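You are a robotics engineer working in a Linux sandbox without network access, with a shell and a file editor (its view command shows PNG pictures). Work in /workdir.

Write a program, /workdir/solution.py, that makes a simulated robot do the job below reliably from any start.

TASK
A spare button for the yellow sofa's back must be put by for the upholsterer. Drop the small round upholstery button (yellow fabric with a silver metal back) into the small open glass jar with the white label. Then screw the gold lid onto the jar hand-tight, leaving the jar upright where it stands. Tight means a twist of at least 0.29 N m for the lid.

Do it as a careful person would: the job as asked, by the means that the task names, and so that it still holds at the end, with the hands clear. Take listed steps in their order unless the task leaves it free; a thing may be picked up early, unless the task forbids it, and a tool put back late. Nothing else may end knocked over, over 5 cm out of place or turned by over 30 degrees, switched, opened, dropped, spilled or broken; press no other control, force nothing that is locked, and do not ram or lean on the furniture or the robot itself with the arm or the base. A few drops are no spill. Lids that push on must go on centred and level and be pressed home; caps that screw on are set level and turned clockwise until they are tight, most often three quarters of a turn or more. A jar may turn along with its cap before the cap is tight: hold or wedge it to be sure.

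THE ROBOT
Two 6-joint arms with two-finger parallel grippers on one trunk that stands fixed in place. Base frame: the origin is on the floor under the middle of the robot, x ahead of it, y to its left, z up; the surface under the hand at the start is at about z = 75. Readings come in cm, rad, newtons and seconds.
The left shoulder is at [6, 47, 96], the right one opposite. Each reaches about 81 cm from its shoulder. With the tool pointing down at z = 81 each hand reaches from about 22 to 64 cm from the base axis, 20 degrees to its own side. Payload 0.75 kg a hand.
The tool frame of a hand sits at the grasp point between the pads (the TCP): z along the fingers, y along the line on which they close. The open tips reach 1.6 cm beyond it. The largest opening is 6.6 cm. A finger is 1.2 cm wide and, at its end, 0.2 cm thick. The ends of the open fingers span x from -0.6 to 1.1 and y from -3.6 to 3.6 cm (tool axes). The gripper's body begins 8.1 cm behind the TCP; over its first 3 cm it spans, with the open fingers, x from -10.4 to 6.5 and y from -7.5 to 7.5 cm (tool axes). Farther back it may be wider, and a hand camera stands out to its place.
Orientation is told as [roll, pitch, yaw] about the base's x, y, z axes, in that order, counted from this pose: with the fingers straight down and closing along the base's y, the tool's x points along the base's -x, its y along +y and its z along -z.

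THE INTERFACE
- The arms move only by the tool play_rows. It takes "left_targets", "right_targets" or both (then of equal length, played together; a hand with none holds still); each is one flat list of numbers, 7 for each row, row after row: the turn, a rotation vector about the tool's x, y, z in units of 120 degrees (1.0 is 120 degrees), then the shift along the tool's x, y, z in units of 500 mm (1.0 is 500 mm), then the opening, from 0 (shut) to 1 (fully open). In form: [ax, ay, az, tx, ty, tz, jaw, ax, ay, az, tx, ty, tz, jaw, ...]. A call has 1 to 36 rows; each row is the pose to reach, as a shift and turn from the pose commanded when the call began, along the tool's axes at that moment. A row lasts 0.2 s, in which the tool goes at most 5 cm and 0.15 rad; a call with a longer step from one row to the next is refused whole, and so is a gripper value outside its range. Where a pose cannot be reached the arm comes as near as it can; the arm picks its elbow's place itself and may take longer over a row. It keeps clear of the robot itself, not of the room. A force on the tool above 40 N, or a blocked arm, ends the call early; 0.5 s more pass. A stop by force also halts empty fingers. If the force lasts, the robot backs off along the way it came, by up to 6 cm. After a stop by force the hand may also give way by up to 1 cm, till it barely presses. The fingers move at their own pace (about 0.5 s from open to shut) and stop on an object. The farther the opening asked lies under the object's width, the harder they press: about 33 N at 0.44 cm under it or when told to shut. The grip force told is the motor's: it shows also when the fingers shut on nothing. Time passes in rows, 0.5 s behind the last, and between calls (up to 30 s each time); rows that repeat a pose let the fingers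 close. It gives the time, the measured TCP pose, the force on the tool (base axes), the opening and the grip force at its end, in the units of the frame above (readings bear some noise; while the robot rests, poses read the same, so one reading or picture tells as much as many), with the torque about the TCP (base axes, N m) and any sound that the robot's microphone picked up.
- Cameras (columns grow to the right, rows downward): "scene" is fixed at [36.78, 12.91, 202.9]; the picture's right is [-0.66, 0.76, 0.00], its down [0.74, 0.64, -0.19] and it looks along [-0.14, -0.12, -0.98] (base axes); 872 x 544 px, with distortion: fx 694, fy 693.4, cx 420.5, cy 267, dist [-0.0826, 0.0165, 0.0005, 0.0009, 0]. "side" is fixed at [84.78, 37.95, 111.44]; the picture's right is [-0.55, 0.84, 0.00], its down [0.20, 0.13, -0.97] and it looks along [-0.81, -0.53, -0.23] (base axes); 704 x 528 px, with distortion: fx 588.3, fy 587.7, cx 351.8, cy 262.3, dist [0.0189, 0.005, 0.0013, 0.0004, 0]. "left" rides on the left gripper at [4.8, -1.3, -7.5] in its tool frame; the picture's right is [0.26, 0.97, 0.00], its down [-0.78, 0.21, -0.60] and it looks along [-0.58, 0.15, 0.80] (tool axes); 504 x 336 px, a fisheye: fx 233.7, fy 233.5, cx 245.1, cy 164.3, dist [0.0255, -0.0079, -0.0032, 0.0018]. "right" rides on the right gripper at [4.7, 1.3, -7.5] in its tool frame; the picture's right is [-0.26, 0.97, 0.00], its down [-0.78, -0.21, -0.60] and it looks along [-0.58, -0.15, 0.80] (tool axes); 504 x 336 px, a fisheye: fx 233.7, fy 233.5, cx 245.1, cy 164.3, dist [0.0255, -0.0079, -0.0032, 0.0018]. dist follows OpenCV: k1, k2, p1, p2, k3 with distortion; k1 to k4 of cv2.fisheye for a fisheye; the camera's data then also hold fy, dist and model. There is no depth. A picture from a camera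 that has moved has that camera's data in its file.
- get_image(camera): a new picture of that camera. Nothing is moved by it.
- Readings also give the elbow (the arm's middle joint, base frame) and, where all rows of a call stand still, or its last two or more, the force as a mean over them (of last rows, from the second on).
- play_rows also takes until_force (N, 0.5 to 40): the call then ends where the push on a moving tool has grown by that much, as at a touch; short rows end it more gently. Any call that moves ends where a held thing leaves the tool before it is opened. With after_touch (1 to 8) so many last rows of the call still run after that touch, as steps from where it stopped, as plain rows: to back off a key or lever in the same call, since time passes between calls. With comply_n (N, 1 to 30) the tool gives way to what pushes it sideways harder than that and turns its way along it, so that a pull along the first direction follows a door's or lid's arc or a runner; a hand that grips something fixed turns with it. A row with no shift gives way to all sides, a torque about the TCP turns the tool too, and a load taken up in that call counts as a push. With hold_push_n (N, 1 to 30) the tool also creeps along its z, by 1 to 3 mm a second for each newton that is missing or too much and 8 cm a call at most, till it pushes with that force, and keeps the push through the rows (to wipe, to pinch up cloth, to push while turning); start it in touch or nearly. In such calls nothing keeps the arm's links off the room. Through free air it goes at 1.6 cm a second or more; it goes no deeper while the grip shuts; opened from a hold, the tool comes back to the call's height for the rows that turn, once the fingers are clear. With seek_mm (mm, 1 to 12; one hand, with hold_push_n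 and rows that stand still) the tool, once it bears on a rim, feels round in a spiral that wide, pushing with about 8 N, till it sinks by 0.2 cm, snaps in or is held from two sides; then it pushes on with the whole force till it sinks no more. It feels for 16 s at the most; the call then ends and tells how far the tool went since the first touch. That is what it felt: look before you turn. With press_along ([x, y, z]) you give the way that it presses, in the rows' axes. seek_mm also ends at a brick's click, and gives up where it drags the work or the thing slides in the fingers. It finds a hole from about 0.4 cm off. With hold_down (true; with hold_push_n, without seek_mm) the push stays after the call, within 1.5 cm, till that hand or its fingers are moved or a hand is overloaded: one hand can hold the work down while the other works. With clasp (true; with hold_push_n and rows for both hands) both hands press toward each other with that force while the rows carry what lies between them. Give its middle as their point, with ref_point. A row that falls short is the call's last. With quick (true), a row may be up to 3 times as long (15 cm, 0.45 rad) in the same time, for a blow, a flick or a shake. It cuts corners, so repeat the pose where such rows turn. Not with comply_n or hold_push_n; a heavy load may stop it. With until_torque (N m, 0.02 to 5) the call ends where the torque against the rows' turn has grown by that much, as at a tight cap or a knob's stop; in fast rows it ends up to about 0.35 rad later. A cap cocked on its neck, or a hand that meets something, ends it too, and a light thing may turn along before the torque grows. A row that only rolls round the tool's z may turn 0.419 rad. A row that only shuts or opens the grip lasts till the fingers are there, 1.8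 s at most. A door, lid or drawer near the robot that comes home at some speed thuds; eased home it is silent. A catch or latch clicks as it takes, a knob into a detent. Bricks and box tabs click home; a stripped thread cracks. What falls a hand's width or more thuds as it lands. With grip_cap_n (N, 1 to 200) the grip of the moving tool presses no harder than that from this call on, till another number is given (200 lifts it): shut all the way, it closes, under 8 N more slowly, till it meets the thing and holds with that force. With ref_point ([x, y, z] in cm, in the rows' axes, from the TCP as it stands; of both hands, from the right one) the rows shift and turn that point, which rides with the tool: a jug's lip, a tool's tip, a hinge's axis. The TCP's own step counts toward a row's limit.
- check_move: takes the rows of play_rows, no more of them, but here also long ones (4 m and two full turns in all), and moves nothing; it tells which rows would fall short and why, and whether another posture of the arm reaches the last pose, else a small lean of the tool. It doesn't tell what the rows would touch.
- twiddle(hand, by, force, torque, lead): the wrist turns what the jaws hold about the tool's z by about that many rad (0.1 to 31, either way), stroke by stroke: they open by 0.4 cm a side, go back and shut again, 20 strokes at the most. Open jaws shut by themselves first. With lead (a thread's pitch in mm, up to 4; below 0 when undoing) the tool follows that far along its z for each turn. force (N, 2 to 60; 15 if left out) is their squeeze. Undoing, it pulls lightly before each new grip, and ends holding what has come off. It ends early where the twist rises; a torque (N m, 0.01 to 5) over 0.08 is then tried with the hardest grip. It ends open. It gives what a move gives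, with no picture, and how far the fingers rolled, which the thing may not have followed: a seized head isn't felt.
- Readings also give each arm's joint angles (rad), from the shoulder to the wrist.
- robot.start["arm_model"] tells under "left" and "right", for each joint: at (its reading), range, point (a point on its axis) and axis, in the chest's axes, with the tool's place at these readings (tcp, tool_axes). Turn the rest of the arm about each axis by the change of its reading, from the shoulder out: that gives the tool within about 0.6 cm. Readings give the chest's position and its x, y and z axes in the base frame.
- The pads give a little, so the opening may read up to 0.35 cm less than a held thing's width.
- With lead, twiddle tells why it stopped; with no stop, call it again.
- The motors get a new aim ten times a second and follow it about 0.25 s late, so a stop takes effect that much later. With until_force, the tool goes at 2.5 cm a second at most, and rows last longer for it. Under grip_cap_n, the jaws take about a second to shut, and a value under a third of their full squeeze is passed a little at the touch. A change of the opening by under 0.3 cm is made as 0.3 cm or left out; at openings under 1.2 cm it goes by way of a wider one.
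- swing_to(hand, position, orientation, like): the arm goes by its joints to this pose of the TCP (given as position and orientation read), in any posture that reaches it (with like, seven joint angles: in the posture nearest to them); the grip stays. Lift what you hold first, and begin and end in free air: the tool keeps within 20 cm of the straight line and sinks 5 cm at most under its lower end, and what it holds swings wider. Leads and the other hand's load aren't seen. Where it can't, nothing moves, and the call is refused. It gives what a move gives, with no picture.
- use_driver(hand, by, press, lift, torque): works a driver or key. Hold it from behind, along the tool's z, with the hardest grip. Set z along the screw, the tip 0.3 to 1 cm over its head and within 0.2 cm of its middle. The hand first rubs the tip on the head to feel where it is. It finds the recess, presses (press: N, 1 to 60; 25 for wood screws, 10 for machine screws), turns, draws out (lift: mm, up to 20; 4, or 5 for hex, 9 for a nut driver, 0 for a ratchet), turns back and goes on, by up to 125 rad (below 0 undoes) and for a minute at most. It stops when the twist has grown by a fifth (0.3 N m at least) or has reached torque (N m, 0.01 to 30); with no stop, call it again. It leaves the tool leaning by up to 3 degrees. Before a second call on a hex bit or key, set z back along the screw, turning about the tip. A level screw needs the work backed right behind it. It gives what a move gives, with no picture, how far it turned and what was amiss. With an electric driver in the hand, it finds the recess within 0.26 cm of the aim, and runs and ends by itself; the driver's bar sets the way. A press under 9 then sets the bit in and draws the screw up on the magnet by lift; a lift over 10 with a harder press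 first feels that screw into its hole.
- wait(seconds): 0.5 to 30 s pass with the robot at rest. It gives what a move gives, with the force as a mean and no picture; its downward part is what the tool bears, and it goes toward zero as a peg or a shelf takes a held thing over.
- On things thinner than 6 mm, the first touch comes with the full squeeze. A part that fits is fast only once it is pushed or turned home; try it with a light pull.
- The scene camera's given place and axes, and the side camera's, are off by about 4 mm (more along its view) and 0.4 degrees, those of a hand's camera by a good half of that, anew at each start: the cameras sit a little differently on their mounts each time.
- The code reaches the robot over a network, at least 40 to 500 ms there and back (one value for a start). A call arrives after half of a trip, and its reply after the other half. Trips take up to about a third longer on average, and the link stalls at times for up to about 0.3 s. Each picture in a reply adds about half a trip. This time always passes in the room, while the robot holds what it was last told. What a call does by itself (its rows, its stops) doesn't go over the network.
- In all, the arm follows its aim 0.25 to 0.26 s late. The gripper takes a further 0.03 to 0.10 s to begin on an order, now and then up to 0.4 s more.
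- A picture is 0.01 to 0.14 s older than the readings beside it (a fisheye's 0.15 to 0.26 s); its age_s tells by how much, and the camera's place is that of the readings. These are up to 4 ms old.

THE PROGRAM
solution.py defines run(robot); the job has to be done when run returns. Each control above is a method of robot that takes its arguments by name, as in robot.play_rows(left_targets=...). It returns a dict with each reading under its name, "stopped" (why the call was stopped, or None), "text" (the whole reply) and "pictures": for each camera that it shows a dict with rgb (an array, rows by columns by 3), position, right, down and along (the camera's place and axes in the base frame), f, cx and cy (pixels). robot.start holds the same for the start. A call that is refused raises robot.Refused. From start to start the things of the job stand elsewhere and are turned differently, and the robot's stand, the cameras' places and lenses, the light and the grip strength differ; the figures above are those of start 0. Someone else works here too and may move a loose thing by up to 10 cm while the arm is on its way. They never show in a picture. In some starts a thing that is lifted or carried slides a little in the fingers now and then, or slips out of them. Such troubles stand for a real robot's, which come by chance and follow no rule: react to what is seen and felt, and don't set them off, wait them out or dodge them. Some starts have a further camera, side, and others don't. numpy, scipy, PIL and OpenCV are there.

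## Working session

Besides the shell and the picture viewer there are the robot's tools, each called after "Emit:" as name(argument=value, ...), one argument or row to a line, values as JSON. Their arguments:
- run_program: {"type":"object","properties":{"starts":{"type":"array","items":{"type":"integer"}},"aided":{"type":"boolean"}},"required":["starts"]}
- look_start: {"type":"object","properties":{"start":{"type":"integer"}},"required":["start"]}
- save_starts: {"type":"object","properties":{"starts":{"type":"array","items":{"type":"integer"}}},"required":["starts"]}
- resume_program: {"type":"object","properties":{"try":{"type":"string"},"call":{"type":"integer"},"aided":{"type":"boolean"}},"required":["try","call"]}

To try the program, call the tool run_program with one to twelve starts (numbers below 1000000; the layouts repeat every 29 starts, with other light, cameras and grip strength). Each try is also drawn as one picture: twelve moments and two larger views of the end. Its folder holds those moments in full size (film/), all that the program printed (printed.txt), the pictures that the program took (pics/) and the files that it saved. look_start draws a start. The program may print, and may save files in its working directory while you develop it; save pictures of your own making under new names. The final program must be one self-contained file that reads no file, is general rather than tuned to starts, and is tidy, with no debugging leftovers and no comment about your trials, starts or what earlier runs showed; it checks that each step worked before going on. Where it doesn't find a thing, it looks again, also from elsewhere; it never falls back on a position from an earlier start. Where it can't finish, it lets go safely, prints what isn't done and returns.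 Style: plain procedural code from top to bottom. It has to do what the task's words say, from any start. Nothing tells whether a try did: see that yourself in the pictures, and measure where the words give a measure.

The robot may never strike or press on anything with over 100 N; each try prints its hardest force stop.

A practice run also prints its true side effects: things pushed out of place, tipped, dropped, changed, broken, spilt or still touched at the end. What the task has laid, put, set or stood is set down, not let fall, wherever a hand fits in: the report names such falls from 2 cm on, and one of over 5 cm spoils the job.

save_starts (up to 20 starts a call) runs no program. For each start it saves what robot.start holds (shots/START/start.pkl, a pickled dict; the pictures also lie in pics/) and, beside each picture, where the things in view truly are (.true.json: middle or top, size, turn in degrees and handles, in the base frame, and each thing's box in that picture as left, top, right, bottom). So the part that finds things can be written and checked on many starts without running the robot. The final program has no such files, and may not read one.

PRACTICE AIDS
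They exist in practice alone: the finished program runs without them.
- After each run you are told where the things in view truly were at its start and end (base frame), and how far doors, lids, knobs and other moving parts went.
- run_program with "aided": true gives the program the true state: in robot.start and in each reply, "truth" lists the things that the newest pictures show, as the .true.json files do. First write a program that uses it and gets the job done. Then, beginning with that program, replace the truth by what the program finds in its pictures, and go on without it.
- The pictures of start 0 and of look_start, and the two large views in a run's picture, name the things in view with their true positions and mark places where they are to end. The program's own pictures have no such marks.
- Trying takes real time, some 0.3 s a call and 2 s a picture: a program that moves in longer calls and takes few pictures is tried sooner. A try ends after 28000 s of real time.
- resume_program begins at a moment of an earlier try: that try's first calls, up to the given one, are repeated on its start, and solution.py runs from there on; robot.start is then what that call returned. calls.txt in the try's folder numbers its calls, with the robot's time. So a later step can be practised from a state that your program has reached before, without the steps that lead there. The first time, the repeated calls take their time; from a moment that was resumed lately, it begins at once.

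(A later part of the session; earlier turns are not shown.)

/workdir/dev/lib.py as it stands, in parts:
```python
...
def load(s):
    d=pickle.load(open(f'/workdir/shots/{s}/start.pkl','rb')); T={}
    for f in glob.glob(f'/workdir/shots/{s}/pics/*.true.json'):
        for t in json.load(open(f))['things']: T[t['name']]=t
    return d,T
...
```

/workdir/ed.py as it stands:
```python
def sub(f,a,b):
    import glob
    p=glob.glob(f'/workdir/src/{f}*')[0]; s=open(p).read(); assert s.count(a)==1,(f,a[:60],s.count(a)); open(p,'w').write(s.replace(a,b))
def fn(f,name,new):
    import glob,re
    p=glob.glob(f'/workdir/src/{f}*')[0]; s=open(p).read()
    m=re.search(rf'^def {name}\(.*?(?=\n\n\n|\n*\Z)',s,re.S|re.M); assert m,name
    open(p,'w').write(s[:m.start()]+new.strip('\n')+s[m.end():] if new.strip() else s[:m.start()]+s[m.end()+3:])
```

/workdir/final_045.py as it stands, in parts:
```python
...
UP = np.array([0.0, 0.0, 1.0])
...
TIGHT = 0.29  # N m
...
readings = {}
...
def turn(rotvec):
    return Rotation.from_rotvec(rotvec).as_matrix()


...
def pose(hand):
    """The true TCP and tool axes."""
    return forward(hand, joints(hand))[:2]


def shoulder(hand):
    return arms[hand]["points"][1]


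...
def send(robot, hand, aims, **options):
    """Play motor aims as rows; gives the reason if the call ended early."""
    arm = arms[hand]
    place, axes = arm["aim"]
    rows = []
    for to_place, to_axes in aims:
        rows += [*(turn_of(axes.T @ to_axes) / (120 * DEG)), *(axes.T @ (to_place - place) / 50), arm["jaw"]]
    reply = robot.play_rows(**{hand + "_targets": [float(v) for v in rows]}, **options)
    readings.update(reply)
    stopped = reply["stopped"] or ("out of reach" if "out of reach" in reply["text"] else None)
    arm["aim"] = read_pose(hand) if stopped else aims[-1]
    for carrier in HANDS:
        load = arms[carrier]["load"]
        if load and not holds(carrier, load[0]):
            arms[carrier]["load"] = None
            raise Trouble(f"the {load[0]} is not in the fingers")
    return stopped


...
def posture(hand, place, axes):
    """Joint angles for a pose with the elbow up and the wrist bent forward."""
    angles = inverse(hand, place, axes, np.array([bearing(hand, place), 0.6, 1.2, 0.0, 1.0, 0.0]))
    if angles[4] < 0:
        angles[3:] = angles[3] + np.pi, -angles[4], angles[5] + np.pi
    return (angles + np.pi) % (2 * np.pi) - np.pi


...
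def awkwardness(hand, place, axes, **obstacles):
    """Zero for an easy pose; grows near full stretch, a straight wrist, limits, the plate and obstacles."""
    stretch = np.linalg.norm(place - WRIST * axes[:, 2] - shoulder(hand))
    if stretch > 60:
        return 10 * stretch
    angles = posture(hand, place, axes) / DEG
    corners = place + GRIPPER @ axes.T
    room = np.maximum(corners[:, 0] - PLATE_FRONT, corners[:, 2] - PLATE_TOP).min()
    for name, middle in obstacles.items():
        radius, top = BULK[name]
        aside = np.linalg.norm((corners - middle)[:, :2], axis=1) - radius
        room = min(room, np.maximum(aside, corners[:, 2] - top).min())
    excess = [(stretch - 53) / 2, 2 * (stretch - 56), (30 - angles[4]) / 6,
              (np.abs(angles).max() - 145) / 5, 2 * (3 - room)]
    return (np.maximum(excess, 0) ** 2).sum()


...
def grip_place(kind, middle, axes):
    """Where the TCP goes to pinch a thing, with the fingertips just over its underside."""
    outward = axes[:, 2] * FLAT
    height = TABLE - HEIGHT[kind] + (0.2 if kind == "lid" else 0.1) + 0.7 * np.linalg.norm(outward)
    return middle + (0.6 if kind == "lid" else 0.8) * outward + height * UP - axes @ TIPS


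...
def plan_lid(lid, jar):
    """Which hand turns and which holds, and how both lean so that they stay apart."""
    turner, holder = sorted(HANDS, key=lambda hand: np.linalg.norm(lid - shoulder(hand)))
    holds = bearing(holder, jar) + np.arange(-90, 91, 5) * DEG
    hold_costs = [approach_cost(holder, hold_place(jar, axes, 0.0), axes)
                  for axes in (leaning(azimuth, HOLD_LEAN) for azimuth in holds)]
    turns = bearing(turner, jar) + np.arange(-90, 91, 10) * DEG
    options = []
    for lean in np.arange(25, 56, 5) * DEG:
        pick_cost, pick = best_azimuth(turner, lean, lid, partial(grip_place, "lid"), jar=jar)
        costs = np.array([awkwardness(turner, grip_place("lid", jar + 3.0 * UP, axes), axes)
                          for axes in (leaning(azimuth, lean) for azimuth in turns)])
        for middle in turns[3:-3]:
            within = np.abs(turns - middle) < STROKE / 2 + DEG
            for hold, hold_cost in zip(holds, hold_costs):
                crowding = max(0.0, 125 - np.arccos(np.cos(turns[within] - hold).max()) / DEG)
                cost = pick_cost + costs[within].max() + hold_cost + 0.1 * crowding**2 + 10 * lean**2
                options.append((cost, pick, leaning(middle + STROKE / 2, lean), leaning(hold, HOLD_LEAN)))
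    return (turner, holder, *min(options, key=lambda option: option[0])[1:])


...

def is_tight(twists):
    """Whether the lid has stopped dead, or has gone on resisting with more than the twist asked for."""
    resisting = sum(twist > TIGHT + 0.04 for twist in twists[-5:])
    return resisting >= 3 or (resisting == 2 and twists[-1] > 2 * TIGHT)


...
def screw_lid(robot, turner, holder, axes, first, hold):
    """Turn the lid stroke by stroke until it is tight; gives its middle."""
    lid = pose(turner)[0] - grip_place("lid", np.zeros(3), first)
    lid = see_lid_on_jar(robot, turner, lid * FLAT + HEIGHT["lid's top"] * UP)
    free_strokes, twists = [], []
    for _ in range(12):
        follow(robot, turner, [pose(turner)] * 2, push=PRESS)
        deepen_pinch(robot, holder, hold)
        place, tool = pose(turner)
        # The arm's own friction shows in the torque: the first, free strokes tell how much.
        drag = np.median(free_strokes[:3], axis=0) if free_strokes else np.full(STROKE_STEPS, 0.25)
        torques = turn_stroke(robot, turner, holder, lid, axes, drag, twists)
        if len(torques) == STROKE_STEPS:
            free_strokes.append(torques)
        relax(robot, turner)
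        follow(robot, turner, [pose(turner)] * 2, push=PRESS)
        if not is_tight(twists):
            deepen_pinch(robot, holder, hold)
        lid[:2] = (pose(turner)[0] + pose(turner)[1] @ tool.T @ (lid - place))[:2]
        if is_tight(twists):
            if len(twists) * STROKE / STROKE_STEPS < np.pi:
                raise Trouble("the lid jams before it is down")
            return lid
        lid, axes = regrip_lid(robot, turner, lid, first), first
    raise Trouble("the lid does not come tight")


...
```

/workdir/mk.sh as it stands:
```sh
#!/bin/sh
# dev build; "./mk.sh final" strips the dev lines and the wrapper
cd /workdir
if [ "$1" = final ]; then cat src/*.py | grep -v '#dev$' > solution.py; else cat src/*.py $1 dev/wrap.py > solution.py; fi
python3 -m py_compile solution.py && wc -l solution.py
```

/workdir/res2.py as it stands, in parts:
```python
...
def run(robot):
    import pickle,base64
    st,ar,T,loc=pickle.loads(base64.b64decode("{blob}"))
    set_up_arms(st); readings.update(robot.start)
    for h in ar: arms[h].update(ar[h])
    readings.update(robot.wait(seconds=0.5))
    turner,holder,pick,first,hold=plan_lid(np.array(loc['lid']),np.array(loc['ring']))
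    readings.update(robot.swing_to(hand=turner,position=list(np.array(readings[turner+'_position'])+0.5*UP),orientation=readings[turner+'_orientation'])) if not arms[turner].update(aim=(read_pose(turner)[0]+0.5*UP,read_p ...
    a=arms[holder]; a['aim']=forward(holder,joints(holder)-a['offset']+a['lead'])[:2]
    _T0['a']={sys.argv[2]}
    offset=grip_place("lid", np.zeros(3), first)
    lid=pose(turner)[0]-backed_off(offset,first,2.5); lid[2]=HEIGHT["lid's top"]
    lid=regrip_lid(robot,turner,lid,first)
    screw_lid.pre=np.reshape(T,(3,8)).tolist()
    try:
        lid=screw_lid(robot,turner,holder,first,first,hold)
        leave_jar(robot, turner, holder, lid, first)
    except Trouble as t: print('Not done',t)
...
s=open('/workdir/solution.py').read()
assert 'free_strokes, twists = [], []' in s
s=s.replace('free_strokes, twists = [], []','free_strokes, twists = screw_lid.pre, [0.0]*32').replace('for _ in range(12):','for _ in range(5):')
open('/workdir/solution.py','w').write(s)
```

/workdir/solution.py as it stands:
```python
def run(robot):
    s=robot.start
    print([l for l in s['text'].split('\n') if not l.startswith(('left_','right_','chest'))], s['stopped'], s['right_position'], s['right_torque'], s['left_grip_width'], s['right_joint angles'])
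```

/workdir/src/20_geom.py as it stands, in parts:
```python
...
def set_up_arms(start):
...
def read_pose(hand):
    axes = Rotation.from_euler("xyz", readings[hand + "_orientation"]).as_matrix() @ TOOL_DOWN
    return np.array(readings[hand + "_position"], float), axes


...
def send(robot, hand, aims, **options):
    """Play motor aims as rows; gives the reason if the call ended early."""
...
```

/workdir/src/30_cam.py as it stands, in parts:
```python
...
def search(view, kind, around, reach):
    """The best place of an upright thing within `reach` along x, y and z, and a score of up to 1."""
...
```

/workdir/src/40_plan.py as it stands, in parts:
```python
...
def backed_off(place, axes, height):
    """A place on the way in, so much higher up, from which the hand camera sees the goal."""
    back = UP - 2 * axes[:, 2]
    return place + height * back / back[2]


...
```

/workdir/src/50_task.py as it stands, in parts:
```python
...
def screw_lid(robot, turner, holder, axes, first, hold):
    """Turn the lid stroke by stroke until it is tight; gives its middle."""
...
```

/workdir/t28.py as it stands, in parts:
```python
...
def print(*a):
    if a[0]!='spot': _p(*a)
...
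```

Emit:
resume_program(
  try="063_start95",
  call=211,
  aided=true,
)

```text
start 95: the program ran to its end; ended at 338 s after 0 calls; force stops 0; side effects: button jar is still touched; button jar/cap is still touched; picture: runs/072_start95/film.png
truly, at the start (base frame, cm): upholstery button middle [32.2, 17.4, 75.8], turned 145.0 degrees; button jar middle [52.5, 3.8, 79.6], turned 114.0 degrees; lid middle [40.0, -12.0, 75.7], turned -90.0 degrees; fabric swatch middle [64.6, 12.9, 75.1], its own corners [[58.4, 19.8, 75.2], [57.8, 6.8, 75.1], [70.7, 6.1, 75.1], [71.3, 19.1, 75.1]], 100% lying open; fabric swatch middle [64.6, 28.9, 75.1], its own corners [[57.9, 35.3, 75.1], [58.3, 22.4, 75.1], [71.2, 22.6, 75.1], [70.8, 35.5, 75.1]], 100% lying open; sewing drawer middle [52.0, 24.7, 63.7], slid to 0.0 (shut 0.0, open 32.0); spare sofa leg middle [65.0, -6.0, 87.9], turned -86.0 degrees
truly, at the end (base frame, cm): upholstery button middle [52.5, 3.3, 76.2], turned -176.0 degrees; button jar middle [52.5, 3.0, 79.6], turned 106.0 degrees; lid middle [52.5, 3.0, 83.9], turned 81.0 degrees; fabric swatch middle [64.6, 12.9, 75.1], its own corners [[58.4, 19.8, 75.2], [57.8, 6.8, 75.1], [70.7, 6.1, 75.1], [71.3, 19.1, 75.1]], 100% lying open; spare sofa leg middle [65.0, -6.0, 87.9], turned -86.0 degrees; spare corner block middle [65.0, -6.0, 76.9], turned -86.0 degrees; fabric swatch middle [64.6, 28.9, 75.1], its own corners [[57.9, 35.3, 75.1], [58.3, 22.4, 75.1], [71.2, 22.6, 75.1], [70.8, 35.5, 75.1]], 100% lying open; scrubbing brush middle [79.0, 30.3, 79.2], turned -94.0 degrees; dial middle [90.0, 18.0, 79.8], turned to 0.0 degrees (shut 0.0, open 355.0); kitchen timer middle [90.0, 18.0, 76.7], turned -90.0 degrees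; pressing board middle [67.8, -33.0, 75.7], turned -90.0 degrees; armrest cover middle [68.0, -33.4, 76.5], its own corners [[55.6, -17.7, 76.5], [55.7, -47.1, 76.5], [78.4, -48.1, 76.9], [78.4, -18.9, 76.6]], 100% lying open; fabric swatch middle [64.6, 44.9, 75.1], its own corners [[58.6, 52.0, 75.1], [57.6, 39.1, 75.1], [70.5, 37.9, 75.1], [71.5, 50.8, 75.2]], 100% lying open; tall glass middle [96.0, -4.0, 83.8], turned -90.0 degrees
truly, parts that move: sewing drawer slides from 0 (shut) to 320 (open) mm: 0 at the start, 0 to 0 on the way, 0 at the end; dial turns from 0 (shut) to 355 (open) degrees: 0 at the start, 0 to 0 on the way, 0 at the end
['t: 338.3', "right joints allow a turn about the tool's z of: [4.189, -2.269]"] None [52.77, 1.16, 85.36] [0.17, 0.17, 0.58] 6.32 [0.782, 0.789, 0.0, 1.349, 0.99, 0.075, -1.004]
```

```bash
cd /workdir && python - <<'E'
import pickle,numpy as np
L=pickle.load(open('runs/071_start95/log.pkl','rb'))
for i in (0,1,2,6,11): print(i,L[i][0],L[i][2]['right_joint angles'],[l for l in L[i][2]['text'].split('\n') if not l.startswith(('left_','right_','chest','t:'))])
print(np.round(pickle.load(open('runs/068_start95/log.pkl','rb'))[0][2]['arm_model']['right']['range'],2).tolist())
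E
cat > wr.py <<'E'
import glob,pickle,re,sys,numpy as np
o=[]
for f in sorted(sum((glob.glob(f'/workdir/runs/{p}_*/out.txt') for p in sys.argv[1:]),[])):
    T=open(f).read().split('\n'); ns=[]
    for a,b in zip(T,T[1:]):
        if b.startswith('X '): ns.append(int(re.match(r'  #(\d+)',a)[1]))
    if not ns: continue
    L=pickle.load(open(f.replace('out.txt','log.pkl'),'rb'))
    s=int(f.split('/')[-2].split('start')[1])
    o.append((round(min(L[n][2]['right_joint angles'][5] for n in ns)*57.3),s%29))
print(sorted(o))
E
python wr.py 028 037 041 068
```

```text
0 start [0.576, 0.908, 0.0, 1.098, 1.129, 0.829, -1.559] ['taken']
1 wait [0.576, 0.908, 0.0, 1.096, 1.129, 0.831, -1.559] []
2 swing_to [0.576, 0.909, 0.0, 1.094, 1.119, 0.831, -1.55] []
6 play_rows [0.637, 0.799, 0.0, 1.157, 0.827, 0.695, -1.171] ["right joints allow a turn about the tool's z of: [4.189, -1.745]"]
11 play_rows [0.654, 0.862, 0.0, 1.094, 0.834, 0.668, -1.164] ["right joints allow a turn about the tool's z of: [4.189, -1.745]"]
[[-3.05, 3.05], [-1.82, 1.22], [0.0, 0.0], [0.03, 3.11], [-3.05, 3.05], [-1.83, 2.2], [-3.05, 3.05]]Traceback (most recent call last):
  File "/workdir/wr.py", line 6, in <module>
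    if b.startswith('X '): ns.append(int(re.match(r'  #(\d+)',a)[1]))
                                         ~~~~~~~~~~~~~~~~~~~~~~~^^^
TypeError: 'NoneType' object is not subscriptable
```

Emit:
resume_program(
  try="063_start95",
  call=212,
  aided=true,
)

```text
start 95: the program ran to its end; ended at 339 s after 0 calls; force stops 0; side effects: button jar is still touched; button jar/cap is still touched; picture: runs/073_start95/film.png
truly, at the start (base frame, cm): upholstery button middle [32.2, 17.4, 75.8], turned 145.0 degrees; button jar middle [52.5, 3.8, 79.6], turned 114.0 degrees; lid middle [40.0, -12.0, 75.7], turned -90.0 degrees; fabric swatch middle [64.6, 12.9, 75.1], its own corners [[58.4, 19.8, 75.2], [57.8, 6.8, 75.1], [70.7, 6.1, 75.1], [71.3, 19.1, 75.1]], 100% lying open; fabric swatch middle [64.6, 28.9, 75.1], its own corners [[57.9, 35.3, 75.1], [58.3, 22.4, 75.1], [71.2, 22.6, 75.1], [70.8, 35.5, 75.1]], 100% lying open; sewing drawer middle [52.0, 24.7, 63.7], slid to 0.0 (shut 0.0, open 32.0); spare sofa leg middle [65.0, -6.0, 87.9], turned -86.0 degrees
truly, at the end (base frame, cm): upholstery button middle [52.5, 3.3, 76.2], turned -176.0 degrees; button jar middle [52.5, 2.9, 79.6], turned 105.0 degrees; lid middle [52.5, 2.9, 83.9], turned 80.0 degrees; fabric swatch middle [64.6, 12.9, 75.1], its own corners [[58.4, 19.8, 75.2], [57.8, 6.8, 75.1], [70.7, 6.1, 75.1], [71.3, 19.1, 75.1]], 100% lying open; spare sofa leg middle [65.0, -6.0, 87.9], turned -86.0 degrees; spare corner block middle [65.0, -6.0, 76.9], turned -86.0 degrees; fabric swatch middle [64.6, 28.9, 75.1], its own corners [[57.9, 35.3, 75.1], [58.3, 22.4, 75.1], [71.2, 22.6, 75.1], [70.8, 35.5, 75.1]], 100% lying open; scrubbing brush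 middle [79.0, 30.3, 79.2], turned -94.0 degrees; dial middle [90.0, 18.0, 79.8], turned to 0.0 degrees (shut 0.0, open 355.0); kitchen timer middle [90.0, 18.0, 76.7], turned -90.0 degrees; pressing board middle [67.8, -33.0, 75.7], turned -90.0 degrees; armrest cover middle [68.0, -33.4, 76.5], its own corners [[55.6, -17.7, 76.5], [55.7, -47.1, 76.5], [78.4, -48.1, 76.9], [78.4, -18.9, 76.6]], 100% lying open; fabric swatch middle [64.6, 44.9, 75.1], its own corners [[58.6, 52.0, 75.1], [57.6, 39.1, 75.1], [70.5, 37.9, 75.1], [71.5, 50.8, 75.2]], 100% lying open; tall glass middle [96.0, -4.0, 83.8], turned -90.0 degrees
truly, parts that move: sewing drawer slides from 0 (shut) to 320 (open) mm: 0 at the start, 0 to 0 on the way, 0 at the end; dial turns from 0 (shut) to 355 (open) degrees: 0 at the start, 0 to 0 on the way, 0 at the end
['t: 339.3', "right hand out of reach, approached as far as the arm can: row 1 (row 1: the arm can't take that pose from this posture; short by 0.3 cm and 0.052 rad)", "right joints allow a turn about the tool's z of: [4.014, -2.443]"] None [52.79, 1.16, 85.35] [0.09, 0.13, 0.59] 6.32 [0.785, 0.789, 0.0, 1.353, 0.956, 0.063, -0.96]
```

```bash
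cd /workdir && grep -h "left the tool" runs/*/out.txt | sed -E 's/^  #[0-9]+ t[0-9]+ ([lr])([0-9]+) .* w([0-9])[.0-9]* .*stopped in row ([0-9]+) \((left|right) hand.*/\1 w\3 \5/' | sort | uniq -c; sed -i "s/if b.startswith('X '): /if b.startswith('X ') and a.startswith('  #'): /; s/T=open(f).read().split('\\\\n')/T=[l for l in open(f) if l.startswith(('X ','  #'))]/" wr.py; python wr.py 028 037 041 068
```

```text
      1 Q rel 242.0 jar 73.0 Tr -0.05 Tl 0.25 lag 0.0 lyaw 0.6 slip 47 0.0 5.46 stopped in row 2 (left hand): the held thing left the tool; the commanded pose is now the measured one
     12 l w0 left
      1 l w6 right
      6 r w0 right
     11 r w5 left
      1 r w6 left
[(5, 8), (19, 8), (23, 5), (24, 16), (25, 15), (26, 0), (27, 20), (29, 3), (30, 12), (30, 19), (30, 24), (31, 13), (31, 28), (32, 4), (32, 9), (32, 11), (32, 11), (32, 26), (33, 13), (33, 15), (33, 21), (33, 25), (34, 10), (35, 7), (36, 1), (37, 2), (37, 17), (37, 22), (39, 14), (39, 14), (40, 7), (40, 27), (41, 6), (44, 23)]
```

```bash
cd /workdir && cat > dev/e22.py <<'E'
def run(robot):
    set_up_arms(robot.start)
    h='right'
    for extra in (0,1):
        home=np.array([40.,-47,108]); ax=TOOL_DOWN
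        readings.update(robot.swing_to(hand=h,position=list(home),orientation=[0,0,0])); arms[h]['aim']=(home,ax)
        send(robot,h,[(home+[4*k,0,0],ax) for k in (1,2,1,0,0,0)])
        p0=read_pose(h)[0]
        aims=[(home+[4*k,0,0],ax) for k in range(1,9)]
        if extra: aims=aims+aims[::-1][1:]
        send(robot,h,aims); t=[l for l in readings['text'].split('\n') if 'reach' in l][0]
        print('!',t[55:150],read_pose(h)[0],readings['stopped'])
        import re
        n=int(re.search(r'can: rows? (\d+)',t)[1])
        arms[h]['aim']=aims[n-1]
        send(robot,h,aims[:n-1][::-1]+[(home,ax)]*3)
        print('! err',read_pose(h)[0]-p0,readings[h+'_orientation'])
    print('!',[k for k in readings if not k.startswith(('left','right','chest'))],[k for k in readings if k.startswith('right')][6:])
E
./mk.sh dev/e22.py
```

```text
1056 solution.py
```

Emit:
run_program(
  starts=[89],
  aided=true,
)

```text
start 89: the program ran to its end; ended at 15 s after 8 calls; force stops 0; side effects: none; picture: runs/074_start89/film.png
truly, at the start (base frame, cm): upholstery button middle [47.3, 1.8, 75.8], turned -8.0 degrees; button jar middle [35.5, 1.1, 79.6], turned -103.0 degrees; lid middle [40.0, -12.0, 75.7], turned -90.0 degrees; spare sofa leg middle [65.0, -6.0, 87.9], turned -86.0 degrees
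truly, at the end (base frame, cm): upholstery button middle [47.3, 1.8, 75.8], turned -8.0 degrees; button jar middle [35.5, 1.1, 79.6], turned -103.0 degrees; lid middle [40.0, -12.0, 75.7], turned -90.0 degrees; iron heat dial middle [67.0, -68.5, 83.5], turned to 0.0 degrees (shut 0.0, open 270.0); armrest cover middle [68.0, -33.4, 76.5], its own corners [[55.6, -17.7, 76.5], [55.7, -47.1, 76.5], [78.4, -48.1, 76.9], [78.4, -18.9, 76.6]], 100% lying open; spare sofa leg middle [65.0, -6.0, 87.9], turned -86.0 degrees
truly, parts that move: linen drawer slides from 0 (shut) to 320 (open) mm: 0 at the start, 0 to 0 on the way, 0 at the end; iron heat dial turns from 0 (shut) to 270 (open) degrees: 0 at the start, 0 to 0 on the way, 0 at the end
! an: row 5 (row 5: the arm is stretched; short by 2.7 cm and 0.0 rad) [ 57.48 -47.09 106.88] None
! err [-2.9   0.07  0.43] [0.0, 0.028, 0.0]
! an: row 5 (row 5: the arm is stretched; short by 2.3 cm and 0.0 rad) [ 57.77 -47.05 106.31] None
! err [-2.25 -0.12 -0.04] [0.0, 0.035, 0.0]
! ['stopped', 'text', 't', 'truth', 'pictures', 'arm_model'] ['right_joint angles', 'right_elbow', 'right_mean force', "right joints allow a turn about the tool's z of", 'right hand out of reach, approached as far as the arm can']
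```

```bash
cd /workdir && cat > pl8.py <<'E'
import pickle,numpy as np,re,sys
import importlib.util
sp=importlib.util.spec_from_file_location('S',sys.argv[1]);S=importlib.util.module_from_spec(sp);sp.loader.exec_module(S)
np.set_printoptions(precision=1,suppress=True,linewidth=200)
for run in('068_start95','041_start66'):
    L=pickle.load(open(f'runs/{run}/log.pkl','rb')); S.set_up_arms(L[0][2])
    out=open(f'runs/{run}/out.txt').read()
    loc={m[0]:np.array([float(x) for x in m[1].split()]) for m in re.findall(r'locate (ring|lid) scene \[([^\]]*)\]',out)}
    t,h,pick,first,hold=S.plan_lid(loc['lid'],loc['ring'])
    az=lambda a:np.degrees(np.arctan2(a[1,2],a[0,2]))
    print(run,loc['ring'],'lean %.0f first %.0f hold %.0f'%(np.degrees(np.arccos(-first[2,2])),az(first),az(hold)),'off',L[-1][4]['right']['offset']/S.DEG)
    for k in range(3):
        a=S.turn(-k*30*S.DEG*S.UP)@first; p=S.grip_place('lid',loc['ring']+1.3*S.UP,a)
        print('  ',S.posture(t,p,a)/S.DEG,'stretch %.1f'%np.linalg.norm(p-S.WRIST*a[:,2]-S.shoulder(t)))
E
python pl8.py final_045.py
```

```text
068_start95 [53.2  3.  82.8] lean 45 first 77 hold -98 off [-0.  -0.1  0.3 -3.1  0.5 -0.2]
   [ 39.2  54.9  52.1  39.9  42.  -60.3] stretch 56.8
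   [46.6 49.1 63.6  0.  22.4 -0.1] stretch 54.3
   [ 54.   54.9  52.1 -39.9  41.9  60.2] stretch 56.8
041_start66 [53.2  3.8 82.8] lean 55 first 87 hold -97 off [-0.   0.1  0.  -3.2  0.2 -0.3]
   [ 36.1  59.5  48.5  58.7  48.1 -83. ] stretch 57.4
   [ 43.8  48.7  70.2  57.9  12.8 -64.9] stretch 52.7
   [ 53.2  50.7  66.3 -63.6  23.8  77.3] stretch 53.7
```

```bash
cd /workdir && cp -r src src_v7 && python - <<'E'
from ed import *
sub('20','''    stopped = reply["stopped"] or ("out of reach" if "out of reach" in reply["text"] else None)
    arm["aim"] = read_pose(hand) if stopped else aims[-1]
''','''    stopped = reply["stopped"] or ("out of reach" if "out of reach" in reply["text"] else None)
    arm["aim"] = read_pose(hand) if stopped else aims[-1]
    if stopped == "out of reach":
        # Unlike a stop, falling short does not set the motors' aim to the read pose.
        readings.update(robot.swing_to(hand=hand, position=reply[hand + "_position"],
                                       orientation=reply[hand + "_orientation"], like=reply[hand + "_joint angles"]))
''')
sub('20','''(30 - angles[4]) / 6,
''','''(30 - angles[4]) / 6, (20 - angles[4]) / 1.5,
''')
sub('40','''grip_place("lid", jar + 3.0 * UP, axes)''','''grip_place("lid", jar + 1.5 * UP, axes)''')
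fn('50','is_tight','''def is_tight(twists, stalls=0):
    """Whether the lid has stopped dead, or has gone on resisting with more than the twist asked for.

    `stalls` counts the strokes in which a firm grip slid after that twist was first reached.
    """
    resisting = sum(twist > TIGHT + 0.04 for twist in twists[-12:])
    return resisting + stalls / 2 >= 3 or (resisting == 2 and twists[-1] > 2 * TIGHT)
''')
sub('50','free_strokes, twists = [], []','free_strokes, twists, stalls = [], [], 0')
sub('50','''            free_strokes.append(torques)
''','''            free_strokes.append(torques)
        elif max(twists, default=0) > TIGHT:
            stalls += 1
''')
sub('50','''        if not is_tight(twists):''','''        if not is_tight(twists, stalls):''')
sub('50','''        if is_tight(twists):
''','''        if is_tight(twists, stalls):
''')
E
./mk.sh final; diff final_045.py solution.py; cp solution.py cand.py; python pl8.py cand.py
cat > plall.py <<'E'
import pickle,numpy as np,re,sys,glob,importlib.util
def load(p):
    sp=importlib.util.spec_from_file_location('S',p);S=importlib.util.module_from_spec(sp);sp.loader.exec_module(S);return S
A,B=load('final_045.py'),load('cand.py')
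az=lambda a:np.degrees(np.arctan2(a[1,2],a[0,2]))
for d in sorted(glob.glob('runs/028_*')+glob.glob('runs/037_*')+glob.glob('runs/041_*')):
    L=pickle.load(open(d+'/log.pkl','rb')); out=open(d+'/out.txt').read()
    loc={m[0]:np.array([float(x) for x in m[1].split()]) for m in re.findall(r'locate (ring|lid) scene \[([^\]]*)\]',out)[:2]}
    r=[]
    for S in(A,B):
        S.set_up_arms(L[0][2]); t,h,pick,first,hold=S.plan_lid(loc['lid'],loc['ring'])
        P=[(S.grip_place('lid',loc['ring']+1.3*S.UP,a),a) for a in (S.turn(-k*10*S.DEG*S.UP)@first for k in range(7))]
        top=S.grip_place('lid',loc['ring'],first)*S.FLAT+S.TRAVEL*S.UP
        st=lambda p,a:np.linalg.norm(p-S.WRIST*a[:,2]-S.shoulder(t))
        r.append('L%.0f f%.0f h%.0f w%.0f s%.1f top%.1f'%(np.degrees(np.arccos(-first[2,2])),az(first),az(hold),min(S.posture(t,*x)[4] for x in P)/S.DEG,max(st(*x) for x in P),st(top,first)))
    if r[0]!=r[1]: print(int(d.split('start')[1])%29,*r,sep=' | ')
E
python plall.py
```

```text
991 solution.py
190a191,194
>     if stopped == "out of reach":
>         # Unlike a stop, falling short does not set the motors' aim to the read pose.
>         readings.update(robot.swing_to(hand=hand, position=reply[hand + "_position"],
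>                                        orientation=reply[hand + "_orientation"], like=reply[hand + "_joint angles"]))
302c306
<     excess = [(stretch - 53) / 2, 2 * (stretch - 56), (30 - angles[4]) / 6,
---
>     excess = [(stretch - 53) / 2, 2 * (stretch - 56), (30 - angles[4]) / 6, (20 - angles[4]) / 1.5,
576c580
<         costs = np.array([awkwardness(turner, grip_place("lid", jar + 3.0 * UP, axes), axes)
---
>         costs = np.array([awkwardness(turner, grip_place("lid", jar + 1.5 * UP, axes), axes)
857,860c861,867
< def is_tight(twists):
<     """Whether the lid has stopped dead, or has gone on resisting with more than the twist asked for."""
<     resisting = sum(twist > TIGHT + 0.04 for twist in twists[-5:])
<     return resisting >= 3 or (resisting == 2 and twists[-1] > 2 * TIGHT)
---
> def is_tight(twists, stalls=0):
>     """Whether the lid has stopped dead, or has gone on resisting with more than the twist asked for.
> 
>     `stalls` counts the strokes in which a firm grip slid after that twist was first reached.
>     """
>     resisting = sum(twist > TIGHT + 0.04 for twist in twists[-12:])
>     return resisting + stalls / 2 >= 3 or (resisting == 2 and twists[-1] > 2 * TIGHT)
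882c889
<     free_strokes, twists = [], []
---
>     free_strokes, twists, stalls = [], [], 0
891a899,900
>         elif max(twists, default=0) > TIGHT:
>             stalls += 1
894c903
<         if not is_tight(twists):
---
>         if not is_tight(twists, stalls):
897c906
<         if is_tight(twists):
---
>         if is_tight(twists, stalls):
068_start95 [53.2  3.  82.8] lean 45 first 77 hold -98 off [-0.  -0.1  0.3 -3.1  0.5 -0.2]
   [ 39.2  54.9  52.1  39.9  42.  -60.3] stretch 56.8
   [46.6 49.1 63.6  0.  22.4 -0.1] stretch 54.3
   [ 54.   54.9  52.1 -39.9  41.9  60.2] stretch 56.8
041_start66 [53.2  3.8 82.8] lean 45 first 77 hold -97 off [-0.   0.1  0.  -3.2  0.2 -0.3]
   [ 39.7  56.5  49.   38.8  43.1 -58.9] stretch 57.3
   [47.  50.3 61.2  0.  23.5 -0. ] stretch 54.9
   [ 54.4  56.5  49.  -38.9  43.   58.8] stretch 57.3Traceback (most recent call last):
  File "/workdir/plall.py", line 11, in <module>
    S.set_up_arms(L[0][2]); t,h,pick,first,hold=S.plan_lid(loc['lid'],loc['ring'])
                                                           ~~~^^^^^^^
KeyError: 'lid'
```

```bash
cd /workdir && sed -i 's/,out)\[:2\]}/,out)}/' plall.py && python plall.py
python - <<'E'
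import re
s=open('/workdir/res2.py').read()
s=s.replace("assert 'free_strokes, twists = [], []' in s","assert 'free_strokes, twists, stalls = [], [], 0' in s").replace("s.replace('free_strokes, twists = [], []','free_strokes, twists = screw_lid.pre, [0.0]*32')","s.replace('free_strokes, twists, stalls = [], [], 0','free_strokes, twists, stalls = screw_lid.pre, [0.0]*32, 0')")
open('/workdir/res2.py','w').write(s)
# variant: resume right after the call that fell short, with the lid still gripped
a=s.index("    readings.update(robot.wait("); b=s.index("    a=arms[holder]")
t=s[:a]+'''    turner,holder,pick,first,hold=plan_lid(np.array(loc['lid']),np.array(loc['ring']))
    reply=dict(readings); hand=turner; arms[hand]['aim']=read_pose(hand); arms[hand]['jaw']=0.0
    readings.update(robot.swing_to(hand=hand, position=reply[hand + "_position"], orientation=reply[hand + "_orientation"], like=reply[hand + "_joint angles"]))
'''+s[b:]
t=t.replace("lid=pose(turner)[0]-backed_off(offset,first,2.5)","lid=pose(turner)[0]-grip_place('lid',np.zeros(3),pose(turner)[1])")
open('/workdir/res3.py','w').write(t)
E
python res3.py 068_start95 -116
```

```text
1066 solution.pyTraceback (most recent call last):
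  File "/workdir/plall.py", line 11, in <module>
    S.set_up_arms(L[0][2]); t,h,pick,first,hold=S.plan_lid(loc['lid'],loc['ring'])
                                                           ~~~^^^^^^^
KeyError: 'lid'
```

Emit:
resume_program(
  try="063_start95",
  call=212,
  aided=true,
)

```text
start 95: the program ran to its end; ended at 378 s after 26 calls; force stops 0; side effects: none; picture: runs/075_start95/film.png
truly, at the start (base frame, cm): upholstery button middle [32.2, 17.4, 75.8], turned 145.0 degrees; button jar middle [52.5, 3.8, 79.6], turned 114.0 degrees; lid middle [40.0, -12.0, 75.7], turned -90.0 degrees; fabric swatch middle [64.6, 12.9, 75.1], its own corners [[58.4, 19.8, 75.2], [57.8, 6.8, 75.1], [70.7, 6.1, 75.1], [71.3, 19.1, 75.1]], 100% lying open; fabric swatch middle [64.6, 28.9, 75.1], its own corners [[57.9, 35.3, 75.1], [58.3, 22.4, 75.1], [71.2, 22.6, 75.1], [70.8, 35.5, 75.1]], 100% lying open; sewing drawer middle [52.0, 24.7, 63.7], slid to 0.0 (shut 0.0, open 32.0); spare sofa leg middle [65.0, -6.0, 87.9], turned -86.0 degrees
truly, at the end (base frame, cm): upholstery button middle [52.6, 2.4, 76.2], turned 178.0 degrees; button jar middle [52.6, 2.1, 79.6], turned 99.0 degrees; lid middle [52.6, 2.1, 83.9], turned 73.0 degrees; fabric swatch middle [64.6, 12.9, 75.1], its own corners [[58.4, 19.8, 75.2], [57.8, 6.8, 75.1], [70.7, 6.1, 75.1], [71.3, 19.1, 75.1]], 100% lying open; spare sofa leg middle [65.0, -6.0, 87.9], turned -86.0 degrees; spare corner block middle [65.0, -6.0, 76.9], turned -86.0 degrees; fabric swatch middle [64.6, 28.9, 75.1], its own corners [[57.9, 35.3, 75.1], [58.3, 22.4, 75.1], [71.2, 22.6, 75.1], [70.8, 35.5, 75.1]], 100% lying open; scrubbing brush middle [79.0, 30.3, 79.2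], turned -94.0 degrees; dial middle [90.0, 18.0, 79.8], turned to 0.0 degrees (shut 0.0, open 355.0); kitchen timer middle [90.0, 18.0, 76.7], turned -90.0 degrees; fabric swatch middle [64.6, 44.9, 75.1], its own corners [[58.6, 52.0, 75.1], [57.6, 39.1, 75.1], [70.5, 37.9, 75.1], [71.5, 50.8, 75.2]], 100% lying open; pressing board middle [67.8, -33.0, 75.7], turned -90.0 degrees; armrest cover middle [68.0, -33.4, 76.5], its own corners [[55.6, -17.7, 76.5], [55.7, -47.1, 76.5], [78.4, -48.1, 76.9], [78.4, -18.9, 76.6]], 100% lying open; tall glass middle [96.0, -4.0, 83.8], turned -90.0 degrees
truly, parts that move: sewing drawer slides from 0 (shut) to 320 (open) mm: 0 at the start, 0 to 0 on the way, 0 at the end; dial turns from 0 (shut) to 355 (open) degrees: 0 at the start, 0 to 0 on the way, 0 at the end
!tight 270.0 [0.   0.   0.   0.   0.56 0.92]
```

```bash
cd /workdir && grep -v "lag" runs/075_start95/out.txt | sed -n 1,6p | sed 's/u\[[^]]*\]y[-0-9.]*t[0-9]* //' | cut -c1-200; python res2.py 068_start94 97
```

```text
  #1 t342 r0 p[52.77 1.16 85.38] F[-1.1 -1.7 7.0] T[-0.01 0.12 0.26] w5.59 g32 j[52.5 2.9 79.6]y105.0t0 l[52.5 2.9 83.9]y80.0t0
  #2 t343 r1 p[52.77 1.17 85.39] F[-1.4 -2.0 6.8] T[-0.08 0.3 0.34] w5.59 g32 
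  #3 t344 r1 p[52.74 1.13 85.18] F[1.0 -0.4 3.8] T[-0.04 0.12 0.12] w6.6 g0 j[52.5 2.7 79.7]y109.0t0 l[52.5 2.7 83.9]y84.0t0
  #4 t346 r5 p[52.62 0.99 86.08] F[6.0 4.3 -8.9] T[0.03 0.1 0.01] w6.6 g0 
  #5 t348 r7 p[52.47 0.1 87.18] F[-15.1 -11.1 3.0] T[0.09 0.0 -0.14] w6.6 g0 
  #6 pic right
1066 solution.py
```

Emit:
resume_program(
  try="063_start94",
  call=172,
  aided=true,
)

```text
start 94: the program ran to its end; ended at 299 s after 46 calls; force stops 0; side effects: none; picture: runs/076_start94/film.png
truly, at the start (base frame, cm): upholstery button middle [44.0, 8.0, 75.8], turned 135.0 degrees; button jar middle [31.8, 7.0, 79.6], turned -86.0 degrees; lid middle [40.0, -12.0, 75.7], turned -90.0 degrees; spare sofa leg middle [65.0, -6.0, 87.9], turned -86.0 degrees; spare corner block middle [65.0, -6.0, 76.9], turned -86.0 degrees
truly, at the end (base frame, cm): upholstery button middle [31.3, 6.9, 76.2], turned 154.0 degrees; button jar middle [31.4, 6.8, 79.6], turned -102.0 degrees; lid middle [31.4, 6.8, 83.9], turned 85.0 degrees; sewing drawer middle [52.0, 24.7, 63.7], slid to 0.0 (shut 0.0, open 32.0); fabric swatch middle [64.6, 12.9, 75.1], its own corners [[58.4, 19.8, 75.2], [57.8, 6.8, 75.1], [70.7, 6.1, 75.1], [71.3, 19.1, 75.1]], 100% lying open; spare corner block middle [65.0, -6.0, 76.9], turned -86.0 degrees; fabric swatch middle [64.6, 28.9, 75.1], its own corners [[57.9, 35.3, 75.1], [58.3, 22.4, 75.1], [71.2, 22.6, 75.1], [70.8, 35.5, 75.1]], 100% lying open; spare sofa leg middle [65.0, -6.0, 87.9], turned -86.0 degrees; fabric swatch middle [64.6, 44.9, 75.1], its own corners [[58.6, 52.0, 75.1], [57.6, 39.1, 75.1], [70.5, 37.9, 75.1], [71.5, 50.8, 75.2]], 100% lying open
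truly, parts that move: sewing drawer slides from 0 (shut) to 320 (open) mm: 0 at the start, 0 to 0 on the way, 0 at the end
!slid 0 270.0 [-0.02 -0.14 -0.85]
!tight 270.0 [0.   0.11 0.28 0.42 0.51 0.21]
```

```bash
cd /workdir && ./mk.sh final
```

```text
991 solution.py
```

```bash
cd /workdir && sed -i "s/^    r=\[\]/    r=[]\n    if len(loc)<2: continue/" plall.py && python plall.py; cmp solution.py cand.py && echo final-in-place
```

```text
2 | L25 f68 h-128 w36 s51.5 top49.8 | L25 f58 h-128 w36 s52.8 top49.6
5 | L25 f126 h-109 w27 s45.9 top47.5 | L25 f136 h-99 w30 s47.4 top48.9
8 | L55 f87 h-97 w5 s57.4 top57.9 | L45 f77 h-97 w24 s57.3 top58.1
final-in-place
```

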